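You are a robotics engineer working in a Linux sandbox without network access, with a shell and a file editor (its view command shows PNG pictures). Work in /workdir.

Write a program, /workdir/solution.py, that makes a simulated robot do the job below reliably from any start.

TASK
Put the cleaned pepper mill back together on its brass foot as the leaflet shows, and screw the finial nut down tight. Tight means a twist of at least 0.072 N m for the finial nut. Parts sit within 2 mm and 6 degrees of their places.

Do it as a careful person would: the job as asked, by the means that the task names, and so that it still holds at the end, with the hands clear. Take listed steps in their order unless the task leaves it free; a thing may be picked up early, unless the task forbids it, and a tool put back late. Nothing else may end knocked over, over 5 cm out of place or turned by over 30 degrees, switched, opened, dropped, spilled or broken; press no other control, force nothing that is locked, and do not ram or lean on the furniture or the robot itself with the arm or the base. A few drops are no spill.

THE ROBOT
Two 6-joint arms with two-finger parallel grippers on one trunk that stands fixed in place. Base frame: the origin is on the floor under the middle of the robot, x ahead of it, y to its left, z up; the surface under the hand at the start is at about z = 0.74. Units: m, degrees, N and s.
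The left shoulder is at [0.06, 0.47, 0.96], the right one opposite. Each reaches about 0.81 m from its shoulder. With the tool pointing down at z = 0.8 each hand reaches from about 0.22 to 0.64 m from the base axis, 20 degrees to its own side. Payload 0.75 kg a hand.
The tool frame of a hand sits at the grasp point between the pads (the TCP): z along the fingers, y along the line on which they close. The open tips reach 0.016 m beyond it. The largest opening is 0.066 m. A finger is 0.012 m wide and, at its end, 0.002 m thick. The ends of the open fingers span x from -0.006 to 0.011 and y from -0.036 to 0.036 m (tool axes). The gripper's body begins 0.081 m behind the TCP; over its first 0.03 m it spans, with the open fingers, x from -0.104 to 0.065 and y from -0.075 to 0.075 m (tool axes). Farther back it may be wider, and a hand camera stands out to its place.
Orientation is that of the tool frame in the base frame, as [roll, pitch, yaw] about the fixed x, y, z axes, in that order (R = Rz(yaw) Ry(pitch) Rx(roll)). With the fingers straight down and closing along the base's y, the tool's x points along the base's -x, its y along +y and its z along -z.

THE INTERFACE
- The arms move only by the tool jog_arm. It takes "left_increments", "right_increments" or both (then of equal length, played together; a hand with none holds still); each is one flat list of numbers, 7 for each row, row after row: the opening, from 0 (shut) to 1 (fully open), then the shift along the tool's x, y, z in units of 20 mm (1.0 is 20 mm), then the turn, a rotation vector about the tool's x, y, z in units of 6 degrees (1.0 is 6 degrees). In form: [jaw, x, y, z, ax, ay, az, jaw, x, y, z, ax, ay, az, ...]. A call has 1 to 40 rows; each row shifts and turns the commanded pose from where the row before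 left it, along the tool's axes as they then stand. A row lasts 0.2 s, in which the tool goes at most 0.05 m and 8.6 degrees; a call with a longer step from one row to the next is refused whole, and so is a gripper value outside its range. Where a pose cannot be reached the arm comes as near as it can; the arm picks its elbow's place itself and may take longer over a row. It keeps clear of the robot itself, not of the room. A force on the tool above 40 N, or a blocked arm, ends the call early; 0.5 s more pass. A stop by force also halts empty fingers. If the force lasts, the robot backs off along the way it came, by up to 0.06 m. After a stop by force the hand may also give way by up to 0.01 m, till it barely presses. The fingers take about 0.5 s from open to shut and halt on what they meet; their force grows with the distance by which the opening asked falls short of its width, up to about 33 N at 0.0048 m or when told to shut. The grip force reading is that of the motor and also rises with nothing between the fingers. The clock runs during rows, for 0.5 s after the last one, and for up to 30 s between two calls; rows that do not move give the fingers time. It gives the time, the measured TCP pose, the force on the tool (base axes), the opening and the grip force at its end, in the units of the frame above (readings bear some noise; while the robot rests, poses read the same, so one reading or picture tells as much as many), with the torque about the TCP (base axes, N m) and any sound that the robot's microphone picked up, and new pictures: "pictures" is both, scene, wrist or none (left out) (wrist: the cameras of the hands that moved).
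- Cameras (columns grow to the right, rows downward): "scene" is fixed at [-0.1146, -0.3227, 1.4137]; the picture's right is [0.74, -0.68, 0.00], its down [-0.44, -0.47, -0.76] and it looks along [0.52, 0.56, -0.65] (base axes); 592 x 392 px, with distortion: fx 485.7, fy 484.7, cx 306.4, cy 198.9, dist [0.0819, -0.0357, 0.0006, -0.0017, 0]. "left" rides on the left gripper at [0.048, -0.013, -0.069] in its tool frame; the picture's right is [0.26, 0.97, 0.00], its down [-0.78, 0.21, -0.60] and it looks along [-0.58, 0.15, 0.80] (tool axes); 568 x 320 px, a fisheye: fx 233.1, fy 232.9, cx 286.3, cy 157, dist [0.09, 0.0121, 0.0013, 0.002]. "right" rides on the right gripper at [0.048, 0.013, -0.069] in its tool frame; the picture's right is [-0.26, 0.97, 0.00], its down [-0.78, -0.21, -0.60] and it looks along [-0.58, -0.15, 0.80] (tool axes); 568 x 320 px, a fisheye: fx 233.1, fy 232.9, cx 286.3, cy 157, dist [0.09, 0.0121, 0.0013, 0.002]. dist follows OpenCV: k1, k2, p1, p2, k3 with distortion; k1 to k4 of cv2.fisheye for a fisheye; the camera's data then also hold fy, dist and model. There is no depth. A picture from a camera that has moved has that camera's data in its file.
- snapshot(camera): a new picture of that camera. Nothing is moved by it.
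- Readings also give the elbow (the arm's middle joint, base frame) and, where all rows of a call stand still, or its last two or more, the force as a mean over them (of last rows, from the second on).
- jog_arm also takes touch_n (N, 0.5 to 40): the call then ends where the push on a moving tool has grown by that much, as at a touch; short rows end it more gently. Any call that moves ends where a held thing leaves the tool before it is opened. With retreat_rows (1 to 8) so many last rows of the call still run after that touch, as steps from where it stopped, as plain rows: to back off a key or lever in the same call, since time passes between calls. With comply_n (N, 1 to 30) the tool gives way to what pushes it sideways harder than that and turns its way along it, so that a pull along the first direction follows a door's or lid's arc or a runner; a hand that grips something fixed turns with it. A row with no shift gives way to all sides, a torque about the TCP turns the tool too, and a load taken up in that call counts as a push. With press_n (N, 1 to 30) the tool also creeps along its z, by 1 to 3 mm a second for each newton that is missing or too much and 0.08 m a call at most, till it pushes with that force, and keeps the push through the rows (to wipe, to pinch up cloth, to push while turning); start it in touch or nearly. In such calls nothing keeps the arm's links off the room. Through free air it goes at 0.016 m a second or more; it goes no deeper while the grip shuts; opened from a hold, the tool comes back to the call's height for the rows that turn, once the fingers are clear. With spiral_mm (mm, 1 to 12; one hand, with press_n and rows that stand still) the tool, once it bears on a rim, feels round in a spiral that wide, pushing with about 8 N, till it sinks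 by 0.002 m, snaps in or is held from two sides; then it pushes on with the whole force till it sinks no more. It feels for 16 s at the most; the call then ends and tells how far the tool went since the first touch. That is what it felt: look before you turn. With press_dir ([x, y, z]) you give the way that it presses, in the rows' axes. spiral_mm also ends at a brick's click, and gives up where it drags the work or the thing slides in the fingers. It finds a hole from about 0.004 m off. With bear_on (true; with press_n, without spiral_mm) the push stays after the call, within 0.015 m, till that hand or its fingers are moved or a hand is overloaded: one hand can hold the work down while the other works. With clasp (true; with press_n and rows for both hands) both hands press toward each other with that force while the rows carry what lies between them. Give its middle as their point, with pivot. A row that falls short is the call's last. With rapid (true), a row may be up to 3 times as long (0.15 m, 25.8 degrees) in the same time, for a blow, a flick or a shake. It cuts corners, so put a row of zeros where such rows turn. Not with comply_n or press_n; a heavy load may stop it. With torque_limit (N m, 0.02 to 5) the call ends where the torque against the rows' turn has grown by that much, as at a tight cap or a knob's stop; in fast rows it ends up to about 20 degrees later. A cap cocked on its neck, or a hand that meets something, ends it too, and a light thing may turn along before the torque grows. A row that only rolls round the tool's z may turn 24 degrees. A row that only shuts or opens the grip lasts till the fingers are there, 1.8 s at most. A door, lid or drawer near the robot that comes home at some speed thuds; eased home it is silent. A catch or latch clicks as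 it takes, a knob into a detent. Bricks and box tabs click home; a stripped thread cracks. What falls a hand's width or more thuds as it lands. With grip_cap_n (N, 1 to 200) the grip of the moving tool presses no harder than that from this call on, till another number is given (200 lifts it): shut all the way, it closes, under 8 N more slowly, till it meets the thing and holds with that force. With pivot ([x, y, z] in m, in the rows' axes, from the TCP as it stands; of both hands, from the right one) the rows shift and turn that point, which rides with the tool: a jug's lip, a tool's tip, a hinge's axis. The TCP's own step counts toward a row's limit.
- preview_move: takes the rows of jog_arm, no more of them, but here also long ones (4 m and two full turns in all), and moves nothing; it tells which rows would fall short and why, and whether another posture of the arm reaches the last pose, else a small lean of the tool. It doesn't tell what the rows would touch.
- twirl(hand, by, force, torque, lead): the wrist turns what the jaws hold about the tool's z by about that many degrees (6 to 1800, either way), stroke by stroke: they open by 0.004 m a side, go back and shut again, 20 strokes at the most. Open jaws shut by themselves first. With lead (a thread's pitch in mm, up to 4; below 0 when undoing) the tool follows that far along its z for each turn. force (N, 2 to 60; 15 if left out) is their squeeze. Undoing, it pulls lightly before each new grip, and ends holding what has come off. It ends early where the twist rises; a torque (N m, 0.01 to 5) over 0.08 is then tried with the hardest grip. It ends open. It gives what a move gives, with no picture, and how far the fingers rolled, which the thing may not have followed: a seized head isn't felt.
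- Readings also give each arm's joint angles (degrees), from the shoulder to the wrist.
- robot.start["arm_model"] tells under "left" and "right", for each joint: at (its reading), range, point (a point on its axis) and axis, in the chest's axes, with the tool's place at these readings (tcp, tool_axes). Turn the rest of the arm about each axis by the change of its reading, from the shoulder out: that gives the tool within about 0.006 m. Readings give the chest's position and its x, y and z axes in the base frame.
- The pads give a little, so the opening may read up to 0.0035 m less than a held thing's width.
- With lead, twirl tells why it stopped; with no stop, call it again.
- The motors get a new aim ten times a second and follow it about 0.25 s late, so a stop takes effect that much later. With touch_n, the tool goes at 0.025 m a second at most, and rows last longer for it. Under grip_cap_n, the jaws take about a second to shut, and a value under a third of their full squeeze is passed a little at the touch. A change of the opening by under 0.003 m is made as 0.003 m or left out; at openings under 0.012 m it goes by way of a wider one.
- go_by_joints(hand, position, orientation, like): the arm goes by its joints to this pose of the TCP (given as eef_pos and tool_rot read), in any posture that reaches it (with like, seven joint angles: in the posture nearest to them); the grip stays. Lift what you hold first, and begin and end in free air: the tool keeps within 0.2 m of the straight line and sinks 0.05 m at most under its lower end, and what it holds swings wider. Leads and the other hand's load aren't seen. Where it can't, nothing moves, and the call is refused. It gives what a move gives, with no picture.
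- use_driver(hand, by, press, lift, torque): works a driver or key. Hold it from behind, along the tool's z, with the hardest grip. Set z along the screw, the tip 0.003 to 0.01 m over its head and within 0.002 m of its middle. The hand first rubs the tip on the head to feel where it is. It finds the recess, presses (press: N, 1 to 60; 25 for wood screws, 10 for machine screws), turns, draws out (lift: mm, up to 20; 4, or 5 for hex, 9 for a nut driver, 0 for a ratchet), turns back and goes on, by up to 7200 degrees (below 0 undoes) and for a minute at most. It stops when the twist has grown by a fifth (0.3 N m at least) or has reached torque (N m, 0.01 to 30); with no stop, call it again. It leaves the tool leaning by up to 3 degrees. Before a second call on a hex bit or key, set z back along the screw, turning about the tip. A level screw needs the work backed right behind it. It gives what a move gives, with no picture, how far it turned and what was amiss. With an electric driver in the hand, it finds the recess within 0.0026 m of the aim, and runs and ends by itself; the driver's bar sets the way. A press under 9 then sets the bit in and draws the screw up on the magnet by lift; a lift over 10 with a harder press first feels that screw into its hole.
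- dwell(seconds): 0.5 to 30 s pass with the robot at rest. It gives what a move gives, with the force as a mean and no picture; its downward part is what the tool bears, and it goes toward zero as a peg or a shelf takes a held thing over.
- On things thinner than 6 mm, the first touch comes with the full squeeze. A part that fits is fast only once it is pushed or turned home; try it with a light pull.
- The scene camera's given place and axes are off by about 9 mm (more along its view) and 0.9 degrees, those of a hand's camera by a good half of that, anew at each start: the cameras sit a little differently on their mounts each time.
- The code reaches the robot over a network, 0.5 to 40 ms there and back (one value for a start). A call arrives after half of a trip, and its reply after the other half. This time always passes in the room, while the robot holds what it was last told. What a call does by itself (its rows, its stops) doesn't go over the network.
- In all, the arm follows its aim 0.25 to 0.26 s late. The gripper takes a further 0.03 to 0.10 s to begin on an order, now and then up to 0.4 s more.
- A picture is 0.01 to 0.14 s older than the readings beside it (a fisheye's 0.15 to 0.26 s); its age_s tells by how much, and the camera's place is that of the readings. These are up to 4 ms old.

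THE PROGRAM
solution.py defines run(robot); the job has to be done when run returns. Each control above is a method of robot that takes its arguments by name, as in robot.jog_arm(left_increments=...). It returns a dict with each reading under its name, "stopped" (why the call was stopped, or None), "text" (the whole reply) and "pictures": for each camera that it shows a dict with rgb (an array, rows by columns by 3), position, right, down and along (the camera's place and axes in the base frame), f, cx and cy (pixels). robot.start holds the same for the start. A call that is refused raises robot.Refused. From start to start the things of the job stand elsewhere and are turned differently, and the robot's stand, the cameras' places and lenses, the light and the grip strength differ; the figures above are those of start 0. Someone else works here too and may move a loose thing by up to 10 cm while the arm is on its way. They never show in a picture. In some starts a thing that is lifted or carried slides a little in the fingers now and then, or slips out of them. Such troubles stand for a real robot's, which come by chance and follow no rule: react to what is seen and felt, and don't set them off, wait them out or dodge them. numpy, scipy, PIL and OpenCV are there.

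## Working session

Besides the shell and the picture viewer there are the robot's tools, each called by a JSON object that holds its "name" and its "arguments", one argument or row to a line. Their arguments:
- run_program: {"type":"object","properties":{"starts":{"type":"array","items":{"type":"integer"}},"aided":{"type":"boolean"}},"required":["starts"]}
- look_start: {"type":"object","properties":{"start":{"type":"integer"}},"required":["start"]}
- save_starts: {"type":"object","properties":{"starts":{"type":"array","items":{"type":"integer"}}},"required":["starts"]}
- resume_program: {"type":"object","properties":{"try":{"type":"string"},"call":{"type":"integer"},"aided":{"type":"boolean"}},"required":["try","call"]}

Start 0 reads:
time: 0.0
left_eef_pos: [0.3821, 0.2897, 1.0064]
left_tool_rot: [179.5, -1.0, 179.9]
left_ft_force: [-0.2, -0.8, 0.1]
left_ft_torque: [0.04, -0.04, -0.02]
left_finger_gap: 0.0661
left_grip_force: 0.0
left_joint angles: [29.2, 3.4, 0.0, 96.2, 0.1, 81.6, 29.1]
left_elbow: [0.127, 0.4319, 1.2559]
right_eef_pos: [0.2875, -0.0106, 1.0391]
right_tool_rot: [-178.7, -0.6, -179.6]
right_ft_force: [0.2, 0.5, -0.2]
right_ft_torque: [0.01, -0.01, -0.01]
right_finger_gap: 0.0661
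right_grip_force: 0.0
right_joint angles: [63.7, 36.7, 0.0, 39.0, 0.0, 105.7, 63.2]
right_elbow: [0.161, -0.2669, 1.1649]
chest position: [-0.0, -0.0001, 0.96]
chest axes: [[1.0, 0.0, 0.0], [0.0, 1.0, 0.0], [0.0, 0.0, 1.0]]
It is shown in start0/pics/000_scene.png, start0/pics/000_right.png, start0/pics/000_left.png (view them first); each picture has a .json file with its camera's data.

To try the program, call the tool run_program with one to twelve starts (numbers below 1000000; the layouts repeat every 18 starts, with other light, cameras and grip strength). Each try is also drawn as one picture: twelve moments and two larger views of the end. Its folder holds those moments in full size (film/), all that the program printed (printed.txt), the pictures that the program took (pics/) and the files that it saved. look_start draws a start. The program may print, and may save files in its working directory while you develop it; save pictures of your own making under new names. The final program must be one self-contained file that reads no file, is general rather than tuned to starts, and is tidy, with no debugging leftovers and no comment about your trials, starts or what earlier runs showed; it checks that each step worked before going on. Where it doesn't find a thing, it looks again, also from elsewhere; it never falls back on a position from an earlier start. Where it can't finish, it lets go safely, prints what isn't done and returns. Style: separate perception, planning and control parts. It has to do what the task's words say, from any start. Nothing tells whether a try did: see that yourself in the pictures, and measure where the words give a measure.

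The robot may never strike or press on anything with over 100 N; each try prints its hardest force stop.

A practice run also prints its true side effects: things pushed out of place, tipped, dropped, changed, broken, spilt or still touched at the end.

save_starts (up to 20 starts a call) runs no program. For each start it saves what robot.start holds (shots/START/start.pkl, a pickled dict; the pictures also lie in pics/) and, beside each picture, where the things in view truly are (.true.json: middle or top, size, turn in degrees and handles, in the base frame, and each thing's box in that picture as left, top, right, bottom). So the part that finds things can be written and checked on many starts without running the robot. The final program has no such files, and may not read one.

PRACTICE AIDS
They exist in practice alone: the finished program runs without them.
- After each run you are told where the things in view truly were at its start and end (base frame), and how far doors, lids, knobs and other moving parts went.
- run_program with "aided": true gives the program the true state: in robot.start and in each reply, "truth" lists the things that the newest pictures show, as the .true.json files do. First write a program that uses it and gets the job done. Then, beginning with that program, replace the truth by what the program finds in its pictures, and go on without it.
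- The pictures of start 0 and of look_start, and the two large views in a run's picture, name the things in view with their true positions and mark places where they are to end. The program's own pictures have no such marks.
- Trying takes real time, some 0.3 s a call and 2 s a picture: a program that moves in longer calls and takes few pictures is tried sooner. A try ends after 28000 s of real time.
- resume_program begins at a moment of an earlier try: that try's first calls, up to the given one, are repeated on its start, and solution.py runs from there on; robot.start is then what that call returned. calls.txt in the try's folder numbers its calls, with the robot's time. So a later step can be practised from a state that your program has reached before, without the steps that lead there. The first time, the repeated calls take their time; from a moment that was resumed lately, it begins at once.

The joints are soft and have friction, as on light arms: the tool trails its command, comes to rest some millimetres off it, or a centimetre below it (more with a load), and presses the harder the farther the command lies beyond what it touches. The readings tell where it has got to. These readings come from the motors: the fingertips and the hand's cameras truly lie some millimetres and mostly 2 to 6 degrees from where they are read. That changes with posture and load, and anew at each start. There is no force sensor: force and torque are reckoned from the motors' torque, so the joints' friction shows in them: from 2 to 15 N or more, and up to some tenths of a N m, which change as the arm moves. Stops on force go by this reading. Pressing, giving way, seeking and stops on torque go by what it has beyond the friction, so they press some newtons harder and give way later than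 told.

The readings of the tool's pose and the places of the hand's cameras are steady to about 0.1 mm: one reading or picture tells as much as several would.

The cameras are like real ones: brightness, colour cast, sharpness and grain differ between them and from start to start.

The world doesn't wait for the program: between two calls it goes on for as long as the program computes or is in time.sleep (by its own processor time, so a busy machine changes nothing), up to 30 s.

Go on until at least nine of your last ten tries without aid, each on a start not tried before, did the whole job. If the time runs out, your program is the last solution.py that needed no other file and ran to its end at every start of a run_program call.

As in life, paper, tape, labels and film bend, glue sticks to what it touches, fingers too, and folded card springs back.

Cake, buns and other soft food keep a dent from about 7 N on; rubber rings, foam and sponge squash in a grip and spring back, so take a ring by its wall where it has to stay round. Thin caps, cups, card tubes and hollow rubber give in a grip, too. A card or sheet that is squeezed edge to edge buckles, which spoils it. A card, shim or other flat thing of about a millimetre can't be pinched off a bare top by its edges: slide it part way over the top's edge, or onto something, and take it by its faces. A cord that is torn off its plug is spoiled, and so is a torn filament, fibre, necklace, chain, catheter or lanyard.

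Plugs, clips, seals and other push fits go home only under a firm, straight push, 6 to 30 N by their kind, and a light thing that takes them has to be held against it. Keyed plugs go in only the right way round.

```bash
cd /workdir && ls -laR . | head -50 && cat start0/pics/*.json
```

```text
.:
total 16
drwxr-xr-x  4 agent agent 4096 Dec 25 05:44 .
drwxr-xr-x 22 root  root  4096 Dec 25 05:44 ..
drwxr-xr-x  2 agent agent 4096 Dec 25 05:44 pics
drwxr-xr-x  3 agent agent 4096 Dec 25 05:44 start0

./pics:
total 8
drwxr-xr-x 2 agent agent 4096 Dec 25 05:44 .
drwxr-xr-x 4 agent agent 4096 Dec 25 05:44 ..

./start0:
total 12
drwxr-xr-x 3 agent agent 4096 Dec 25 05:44 .
drwxr-xr-x 4 agent agent 4096 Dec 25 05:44 ..
drwxr-xr-x 2 agent agent 4096 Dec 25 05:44 pics

./start0/pics:
total 872
drwxr-xr-x 2 agent agent   4096 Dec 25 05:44 .
drwxr-xr-x 3 agent agent   4096 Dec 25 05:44 ..
-rw-r--r-- 1 agent agent    266 Jan  1  1970 000_left.json
-rw-r--r-- 1 agent agent 293291 Jan  1  1970 000_left.png
-rw-r--r-- 1 agent agent    272 Jan  1  1970 000_right.json
-rw-r--r-- 1 agent agent 256331 Jan  1  1970 000_right.png
-rw-r--r-- 1 agent agent    279 Jan  1  1970 000_scene.json
-rw-r--r-- 1 agent agent 316840 Jan  1  1970 000_scene.png
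{"position": [0.3353, 0.2761, 1.0766], "right": [-0.255, 0.9669, 0.014], "down": [0.7866, 0.1991, 0.5846], "along": [0.5624, 0.1601, -0.8112], "f": 233.1, "cx": 286.3, "cy": 157.0, "fy": 232.9, "dist": [0.09, 0.0121, 0.0013, 0.002], "model": "fisheye", "age_s": 0.2}{"position": [0.2402, 0.0035, 1.1085], "right": [0.2489, 0.9682, -0.0239], "down": [0.7836, -0.1868, 0.5924], "along": [0.5691, -0.1662, -0.8052], "f": 233.1, "cx": 286.3, "cy": 157.0, "fy": 232.9, "dist": [0.09, 0.0121, 0.0013, 0.002], "model": "fisheye", "age_s": 0.203}{"position": [-0.1146, -0.3227, 1.4137], "right": [0.7352, -0.6778, 0.0], "down": [-0.4378, -0.4748, -0.7635], "along": [0.5175, 0.5613, -0.6458], "f": 485.7, "cx": 306.4, "cy": 198.9, "fy": 484.7, "dist": [0.0819, -0.0357, 0.0006, -0.0017, 0], "model": "radial", "age_s": 0.033}
```

View /workdir/start0/pics/000_scene.png

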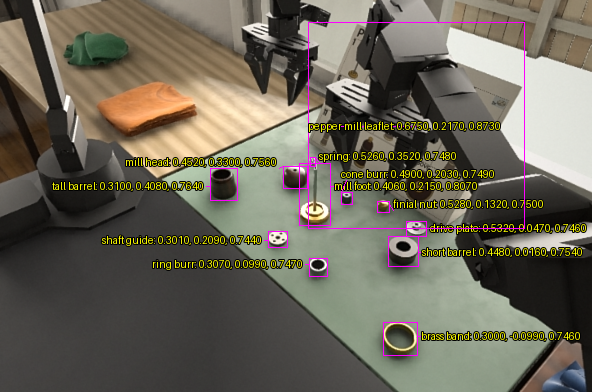

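View /workdir/start0/pics/000_right.png

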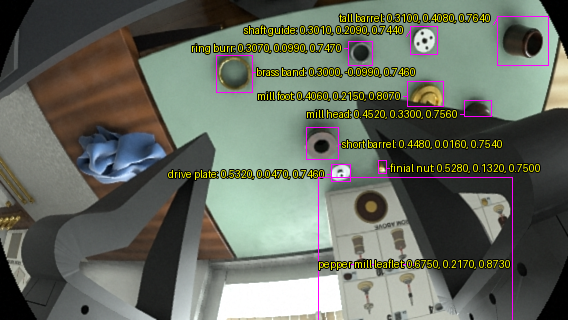

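View /workdir/start0/pics/000_left.png

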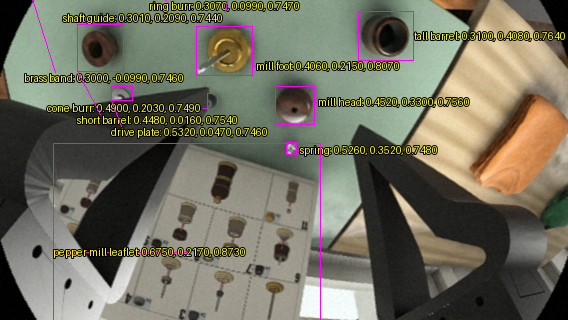

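{"name": "save_starts", "arguments": {
  "starts": [0,1,2,3,4,5,6,7,8,9,10,11,12,13,14,15,16,17]
}}

```text
shots/0: start.pkl, pics/000_scene.true.json, pics/000_right.true.json, pics/000_left.true.json
shots/1: start.pkl, pics/000_scene.true.json, pics/000_right.true.json, pics/000_left.true.json
shots/2: start.pkl, pics/000_scene.true.json, pics/000_right.true.json, pics/000_left.true.json
shots/3: start.pkl, pics/000_scene.true.json, pics/000_right.true.json, pics/000_left.true.json
shots/4: start.pkl, pics/000_scene.true.json, pics/000_right.true.json, pics/000_left.true.json
shots/5: start.pkl, pics/000_scene.true.json, pics/000_right.true.json, pics/000_left.true.json
shots/6: start.pkl, pics/000_scene.true.json, pics/000_right.true.json, pics/000_left.true.json
shots/7: start.pkl, pics/000_scene.true.json, pics/000_right.true.json, pics/000_left.true.json
shots/8: start.pkl, pics/000_scene.true.json, pics/000_right.true.json, pics/000_left.true.json
shots/9: start.pkl, pics/000_scene.true.json, pics/000_right.true.json, pics/000_left.true.json
shots/10: start.pkl, pics/000_scene.true.json, pics/000_right.true.json, pics/000_left.true.json
shots/11: start.pkl, pics/000_scene.true.json, pics/000_right.true.json, pics/000_left.true.json
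shots/12: start.pkl, pics/000_scene.true.json, pics/000_right.true.json, pics/000_left.true.json
shots/13: start.pkl, pics/000_scene.true.json, pics/000_right.true.json, pics/000_left.true.json
shots/14: start.pkl, pics/000_scene.true.json, pics/000_right.true.json, pics/000_left.true.json
shots/15: start.pkl, pics/000_scene.true.json, pics/000_right.true.json, pics/000_left.true.json
shots/16: start.pkl, pics/000_scene.true.json, pics/000_right.true.json, pics/000_left.true.json
shots/17: start.pkl, pics/000_scene.true.json, pics/000_right.true.json, pics/000_left.true.json
```

```bash
cd /workdir && nproc && free -g && python3 -c "import sys,cv2,scipy,numpy,PIL;print(sys.version,cv2.__version__,scipy.__version__,numpy.__version__,PIL.__version__)"; pip list 2>/dev/null | head -80; which gcc g++ cc
```

```text
2
               total        used        free      shared  buff/cache   available
Mem:               3           0           3           0           0           3
Swap:              0           0           0
3.13.15 (main, Aug  5 2026, 12:25:43) [GCC 15.3.0] 4.12.0 1.16.1 2.3.5 12.3.0which: no gcc in (/usr/local/sbin:/usr/local/bin:/usr/sbin:/usr/bin:/sbin:/bin)
which: no g++ in (/usr/local/sbin:/usr/local/bin:/usr/sbin:/usr/bin:/sbin:/bin)
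which: no cc in (/usr/local/sbin:/usr/local/bin:/usr/sbin:/usr/bin:/sbin:/bin)
```

```bash
cd /workdir && ls -R shots/0 && cat shots/0/pics/000_scene.true.json && python3 -c "
import pickle
s=pickle.load(open('shots/0/start.pkl','rb'))
for k,v in s.items():
    if k!='pictures': print(k,':',v)
    else:
        for c,p in v.items(): print(c,{a:(b if a!='rgb' else b.shape) for a,b in p.items()})
"; python3 -m pip list 2>/dev/null; ls $(python3 -c "import numpy,os;print(os.path.dirname(os.path.dirname(numpy.__file__)))")
```

```text
shots/0:
pics
start.pkl

shots/0/pics:
000_left.json
000_left.png
000_left.true.json
000_right.json
000_right.png
000_right.true.json
000_scene.json
000_scene.png
000_scene.true.json
{"time_s": 0.0, "things": [{"name": "mill foot", "centre": [0.406, 0.215, 0.807], "size": [0.064, 0.064, 0.134], "yaw": 147.0, "tilt": 0, "foot_top_z": [0.74, 0.874], "box": [299, 163, 330, 225]}, {"name": "cone burr", "centre": [0.49, 0.203, 0.749], "size": [0.023, 0.023, 0.017], "yaw": 158.0, "tilt": 0, "foot_top_z": [0.74, 0.757], "box": [341, 192, 352, 204]}, {"name": "ring burr", "centre": [0.307, 0.099, 0.747], "size": [0.032, 0.032, 0.014], "yaw": 117.0, "tilt": 0, "foot_top_z": [0.74, 0.754], "box": [309, 258, 327, 276]}, {"name": "spring", "centre": [0.526, 0.352, 0.748], "size": [0.014, 0.014, 0.016], "yaw": -53.0, "tilt": 0, "foot_top_z": [0.74, 0.756], "box": [310, 157, 315, 166]}, {"name": "shaft guide", "centre": [0.301, 0.209, 0.744], "size": [0.037, 0.037, 0.008], "yaw": 18.0, "tilt": 0, "foot_top_z": [0.74, 0.748], "box": [268, 231, 287, 247]}, {"name": "tall barrel", "centre": [0.31, 0.408, 0.764], "size": [0.058, 0.058, 0.048], "yaw": -67.0, "tilt": 0, "foot_top_z": [0.74, 0.788], "box": [210, 168, 237, 200]}, {"name": "brass band", "centre": [0.3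, -0.099, 0.746], "size": [0.054, 0.054, 0.012], "yaw": -149.0, "tilt": 0, "foot_top_z": [0.74, 0.752], "box": [383, 322, 417, 355]}, {"name": "short barrel", "centre": [0.448, 0.016, 0.754], "size": [0.056, 0.056, 0.029], "yaw": -85.0, "tilt": 0, "foot_top_z": [0.74, 0.769], "box": [388, 236, 418, 266]}, {"name": "drive plate", "centre": [0.532, 0.047, 0.746], "size": [0.039, 0.039, 0.012], "yaw": 134.0, "tilt": 0, "foot_top_z": [0.74, 0.752], "box": [406, 221, 426, 236]}, {"name": "mill head", "centre": [0.452, 0.33, 0.756], "size": [0.057, 0.057, 0.032], "yaw": -45.0, "tilt": 0, "foot_top_z": [0.74, 0.772], "box": [283, 166, 307, 188]}, {"name": "finial nut", "centre": [0.528, 0.132, 0.75], "size": [0.022, 0.022, 0.02], "yaw": -85.0, "tilt": 0, "foot_top_z": [0.74, 0.76], "box": [377, 201, 389, 212]}, {"name": "pepper mill leaflet", "centre": [0.675, 0.217, 0.873], "size": [0.42, 0.193, 0.265], "yaw": -91.0, "tilt": 0, "foot_top_z": [0.74, 1.005], "box": [308, 22, 524, 228]}]}stopped : None
text : time: 0.0
left_eef_pos: [0.3821, 0.2897, 1.0064]
left_tool_rot: [179.5, -1.0, 179.9]
left_ft_force: [-0.2, -0.8, 0.1]
left_ft_torque: [0.04, -0.04, -0.02]
left_finger_gap: 0.0661
left_grip_force: 0.0
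left_joint angles: [29.2, 3.4, 0.0, 96.2, 0.1, 81.6, 29.1]
left_elbow: [0.127, 0.4319, 1.2559]
right_eef_pos: [0.2875, -0.0106, 1.0391]
right_tool_rot: [-178.7, -0.6, -179.6]
right_ft_force: [0.2, 0.5, -0.2]
right_ft_torque: [0.01, -0.01, -0.01]
right_finger_gap: 0.0661
right_grip_force: 0.0
right_joint angles: [63.7, 36.7, 0.0, 39.0, 0.0, 105.7, 63.2]
right_elbow: [0.161, -0.2669, 1.1649]
chest position: [-0.0, -0.0001, 0.96]
chest axes: [[1.0, 0.0, 0.0], [0.0, 1.0, 0.0], [0.0, 0.0, 1.0]]
time : 0.0
left_eef_pos : [0.3821, 0.2897, 1.0064]
left_tool_rot : [179.5, -1.0, 179.9]
left_ft_force : [-0.2, -0.8, 0.1]
left_ft_torque : [0.04, -0.04, -0.02]
left_finger_gap : 0.0661
left_grip_force : 0.0
left_joint angles : [29.2, 3.4, 0.0, 96.2, 0.1, 81.6, 29.1]
left_elbow : [0.127, 0.4319, 1.2559]
right_eef_pos : [0.2875, -0.0106, 1.0391]
right_tool_rot : [-178.7, -0.6, -179.6]
right_ft_force : [0.2, 0.5, -0.2]
right_ft_torque : [0.01, -0.01, -0.01]
right_finger_gap : 0.0661
right_grip_force : 0.0
right_joint angles : [63.7, 36.7, 0.0, 39.0, 0.0, 105.7, 63.2]
right_elbow : [0.161, -0.2669, 1.1649]
chest position : [-0.0, -0.0001, 0.96]
chest axes : [[1.0, 0.0, 0.0], [0.0, 1.0, 0.0], [0.0, 0.0, 1.0]]
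scene {'position': array([-0.1146, -0.3227,  1.4137]), 'right': array([ 0.7352, -0.6778,  0.    ]), 'down': array([-0.4378, -0.4748, -0.7635]), 'along': array([ 0.5175,  0.5613, -0.6458]), 'f': 485.7, 'cx': 306.4, 'cy': 198.9, 'fy': 484.7, 'dist': array([ 0.0819, -0.0357,  0.0006, -0.0017,  0.    ]), 'model': 'radial', 'age_s': 0.033, 'rgb': (392, 592, 3)}
right {'position': array([0.2402, 0.0035, 1.1085]), 'right': array([ 0.2489,  0.9682, -0.0239]), 'down': array([ 0.7836, -0.1868,  0.5924]), 'along': array([ 0.5691, -0.1662, -0.8052]), 'f': 233.1, 'cx': 286.3, 'cy': 157.0, 'fy': 232.9, 'dist': array([0.09  , 0.0121, 0.0013, 0.002 ]), 'model': 'fisheye', 'age_s': 0.203, 'rgb': (320, 568, 3)}
left {'position': array([0.3353, 0.2761, 1.0766]), 'right': array([-0.255 ,  0.9669,  0.014 ]), 'down': array([0.7866, 0.1991, 0.5846]), 'along': array([ 0.5624,  0.1601, -0.8112]), 'f': 233.1, 'cx': 286.3, 'cy': 157.0, 'fy': 232.9, 'dist': array([0.09  , 0.0121, 0.0013, 0.002 ]), 'model': 'fisheye', 'age_s': 0.2, 'rgb': (320, 568, 3)}
arm_model : {'left': {'at': [29.22, 3.41, 0.0, 96.16, 0.08, 81.62, 29.1], 'range': [[-175.0, 175.0], [-104.0, 70.0], [0.0, 0.0], [2.0, 178.0], [-175.0, 175.0], [-105.0, 126.0], [-175.0, 175.0]], 'point': [[0.06, 0.47, -0.048], [0.06, 0.47, 0.0], [0.06, 0.47, 0.0], [0.1275, 0.4323, 0.2959], [0.2996, 0.336, 0.2627], [0.3857, 0.2879, 0.246], [0.3837, 0.2888, 0.1413]], 'axis': [[0.0, 0.0, -1.0], [0.4881, 0.8728, 0.0], [0.0, 0.0, 0.0], [0.4881, 0.8728, 0.0], [-0.8606, 0.4813, 0.1663], [0.4879, 0.8729, -0.0013], [0.0188, -0.009, 0.9998]], 'slides': [False, False, False, False, False, False, False], 'tcp': [0.382, 0.2896, 0.0463], 'tool_axes': [[-0.9998, 0.0009, 0.018], [0.0011, 1.0, 0.009], [-0.018, 0.009, -0.9998]]}, 'right': {'at': [63.65, 36.72, 0.0, 39.03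, 0.03, 105.71, 63.21], 'range': [[-175.0, 175.0], [-104.0, 70.0], [0.0, 0.0], [2.0, 178.0], [-175.0, 175.0], [-105.0, 126.0], [-175.0, 175.0]], 'point': [[0.06, -0.47, -0.0481], [0.06, -0.47, 0.0], [0.06, -0.47, 0.0], [0.1608, -0.2665, 0.2049], [0.2468, -0.0928, 0.2541], [0.2898, -0.0059, 0.2787], [0.2886, -0.0083, 0.174]], 'axis': [[0.0, 0.0, 1.0], [-0.8961, 0.4438, 0.0], [0.0, 0.0, 0.0], [-0.8961, 0.4438, 0.0], [0.4302, 0.8685, 0.2462], [-0.8962, 0.4437, 0.0006], [-0.0118, -0.0226, -0.9997]], 'slides': [False, False, False, False, False, False, False], 'tcp': [0.2875, -0.0105, 0.0791], 'tool_axes': [[-0.9999, -0.007, 0.0112], [-0.0073, 0.9997, -0.0225], [-0.011, -0.0226, -0.9997]]}}
OpenGL
PIL
__pycache__
absl
absl_py-2.2.2.dist-info
etils
etils-1.12.0.dist-info
fsspec
fsspec-2024.12.0.dist-info
glfw
glfw-2.10.0.dist-info
importlib_resources
importlib_resources-6.4.4.dist-info
mujoco
mujoco-3.10.0.dist-info
mujoco.libs
numpy
numpy-2.3.5.dist-info
numpy.libs
pillow-12.3.0.dist-info
pillow.libs
pyopengl-3.1.10.dist-info
scipy
scipy-1.16.1.dist-info
scipy.libs
typing_extensions-4.15.0.dist-info
typing_extensions.py
zipp
zipp-3.21.0.dist-info
```

```bash
cd /workdir && mkdir -p v && python3 -c "
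import cv2,numpy as np
for cam in ['scene','left','right']:
  for k in range(2):
    ims=[cv2.imread(f'shots/{i}/pics/000_{cam}.png') for i in range(9*k,9*k+9)]
    print([im.shape for im in ims])
    H=max(i.shape[0] for i in ims);W=max(i.shape[1] for i in ims)
    ims=[cv2.copyMakeBorder(i,0,H-i.shape[0],0,W-i.shape[1],0) for i in ims]
    cv2.imwrite(f'v/m_{cam}{k}.png',np.vstack([np.hstack(ims[3*r:3*r+3]) for r in range(3)]))
import json
for i in range(18):
    T={}
    for cam in ['scene','left','right']:
        for t in json.load(open(f'shots/{i}/pics/000_{cam}.true.json'))['things']: T[t['name']]=t
    print('start',i)
    for n,t in T.items(): print('   ',n,t['centre'],t['size'],t['yaw'],t['tilt'],t['foot_top_z'], {k:v for k,v in t.items() if k not in ('name','centre','size','yaw','tilt','foot_top_z','box')} or '')
" > v/list.txt; head -90 v/list.txt
```

```text
[(392, 592, 3), (392, 592, 3), (392, 592, 3), (392, 592, 3), (392, 592, 3), (392, 592, 3), (392, 592, 3), (392, 592, 3), (392, 592, 3)]
[(392, 592, 3), (392, 592, 3), (392, 592, 3), (392, 592, 3), (392, 592, 3), (392, 592, 3), (392, 592, 3), (392, 592, 3), (392, 592, 3)]
[(320, 568, 3), (320, 568, 3), (320, 568, 3), (320, 568, 3), (320, 568, 3), (320, 568, 3), (320, 568, 3), (320, 568, 3), (320, 568, 3)]
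[(320, 568, 3), (320, 568, 3), (320, 568, 3), (320, 568, 3), (320, 568, 3), (320, 568, 3), (320, 568, 3), (320, 568, 3), (320, 568, 3)]
[(320, 568, 3), (320, 568, 3), (320, 568, 3), (320, 568, 3), (320, 568, 3), (320, 568, 3), (320, 568, 3), (320, 568, 3), (320, 568, 3)]
[(320, 568, 3), (320, 568, 3), (320, 568, 3), (320, 568, 3), (320, 568, 3), (320, 568, 3), (320, 568, 3), (320, 568, 3), (320, 568, 3)]
start 0
    mill foot [0.406, 0.215, 0.807] [0.064, 0.064, 0.134] 147.0 0 [0.74, 0.874] 
    cone burr [0.49, 0.203, 0.749] [0.023, 0.023, 0.017] 158.0 0 [0.74, 0.757] 
    ring burr [0.307, 0.099, 0.747] [0.032, 0.032, 0.014] 117.0 0 [0.74, 0.754] 
    spring [0.526, 0.352, 0.748] [0.014, 0.014, 0.016] -53.0 0 [0.74, 0.756] 
    shaft guide [0.301, 0.209, 0.744] [0.037, 0.037, 0.008] 18.0 0 [0.74, 0.748] 
    tall barrel [0.31, 0.408, 0.764] [0.058, 0.058, 0.048] -67.0 0 [0.74, 0.788] 
    brass band [0.3, -0.099, 0.746] [0.054, 0.054, 0.012] -149.0 0 [0.74, 0.752] 
    short barrel [0.448, 0.016, 0.754] [0.056, 0.056, 0.029] -85.0 0 [0.74, 0.769] 
    drive plate [0.532, 0.047, 0.746] [0.039, 0.039, 0.012] 134.0 0 [0.74, 0.752] 
    mill head [0.452, 0.33, 0.756] [0.057, 0.057, 0.032] -45.0 0 [0.74, 0.772] 
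    finial nut [0.528, 0.132, 0.75] [0.022, 0.022, 0.02] -85.0 0 [0.74, 0.76] 
    pepper mill leaflet [0.675, 0.217, 0.873] [0.42, 0.193, 0.265] -91.0 0 [0.74, 1.005] 
start 1
    mill foot [0.447, 0.105, 0.807] [0.064, 0.064, 0.134] -99.0 0 [0.74, 0.874] 
    cone burr [0.224, 0.123, 0.749] [0.023, 0.023, 0.017] 37.0 0 [0.74, 0.757] 
    ring burr [0.236, 0.198, 0.747] [0.032, 0.032, 0.014] -37.0 0 [0.74, 0.754] 
    spring [0.423, -0.086, 0.748] [0.014, 0.014, 0.016] -62.0 0 [0.74, 0.756] 
    shaft guide [0.282, 0.063, 0.744] [0.037, 0.037, 0.008] 82.0 0 [0.74, 0.748] 
    tall barrel [0.318, 0.16, 0.764] [0.058, 0.058, 0.048] -7.0 0 [0.74, 0.788] 
    brass band [0.432, -0.024, 0.746] [0.054, 0.054, 0.012] -116.0 0 [0.74, 0.752] 
    short barrel [0.328, -0.104, 0.754] [0.056, 0.056, 0.029] -179.0 0 [0.74, 0.769] 
    drive plate [0.275, 0.286, 0.746] [0.039, 0.039, 0.012] 174.0 0 [0.74, 0.752] 
    mill head [0.371, 0.249, 0.756] [0.057, 0.057, 0.032] -124.0 0 [0.74, 0.772] 
    finial nut [0.412, 0.37, 0.75] [0.022, 0.022, 0.02] 13.0 0 [0.74, 0.76] 
    pepper mill leaflet [0.614, 0.09, 0.873] [0.42, 0.193, 0.265] -91.0 0 [0.74, 1.005] 
start 2
    mill foot [0.493, 0.209, 0.807] [0.064, 0.064, 0.134] 115.0 0 [0.74, 0.874] 
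    cone burr [0.395, 0.151, 0.749] [0.023, 0.023, 0.017] 91.0 0 [0.74, 0.757] 
    ring burr [0.36, 0.028, 0.747] [0.032, 0.032, 0.014] -175.0 0 [0.74, 0.754] 
    spring [0.43, 0.413, 0.748] [0.014, 0.014, 0.016] -140.0 0 [0.74, 0.756] 
    shaft guide [0.456, 0.123, 0.744] [0.037, 0.037, 0.008] 46.0 0 [0.74, 0.748] 
    tall barrel [0.327, 0.433, 0.764] [0.058, 0.058, 0.048] 59.0 0 [0.74, 0.788] 
    brass band [0.528, -0.114, 0.746] [0.054, 0.054, 0.012] -92.0 0 [0.74, 0.752] 
    short barrel [0.453, 0.047, 0.754] [0.056, 0.056, 0.029] 5.0 0 [0.74, 0.769] 
    drive plate [0.359, -0.079, 0.746] [0.039, 0.039, 0.012] -168.0 0 [0.74, 0.752] 
    mill head [0.312, 0.211, 0.756] [0.057, 0.057, 0.032] -43.0 0 [0.74, 0.772] 
    finial nut [0.423, 0.231, 0.75] [0.022, 0.022, 0.02] 86.0 0 [0.74, 0.76] Traceback (most recent call last):
  File "<string>", line 16, in <module>
    for n,t in T.items(): print('   ',n,t['centre'],t['size'],t['yaw'],t['tilt'],t['foot_top_z'], {k:v for k,v in t.items() if k not in ('name','centre','size','yaw','tilt','foot_top_z','box')} or '')
                                                    ~^^^^^^^^
KeyError: 'size'
```

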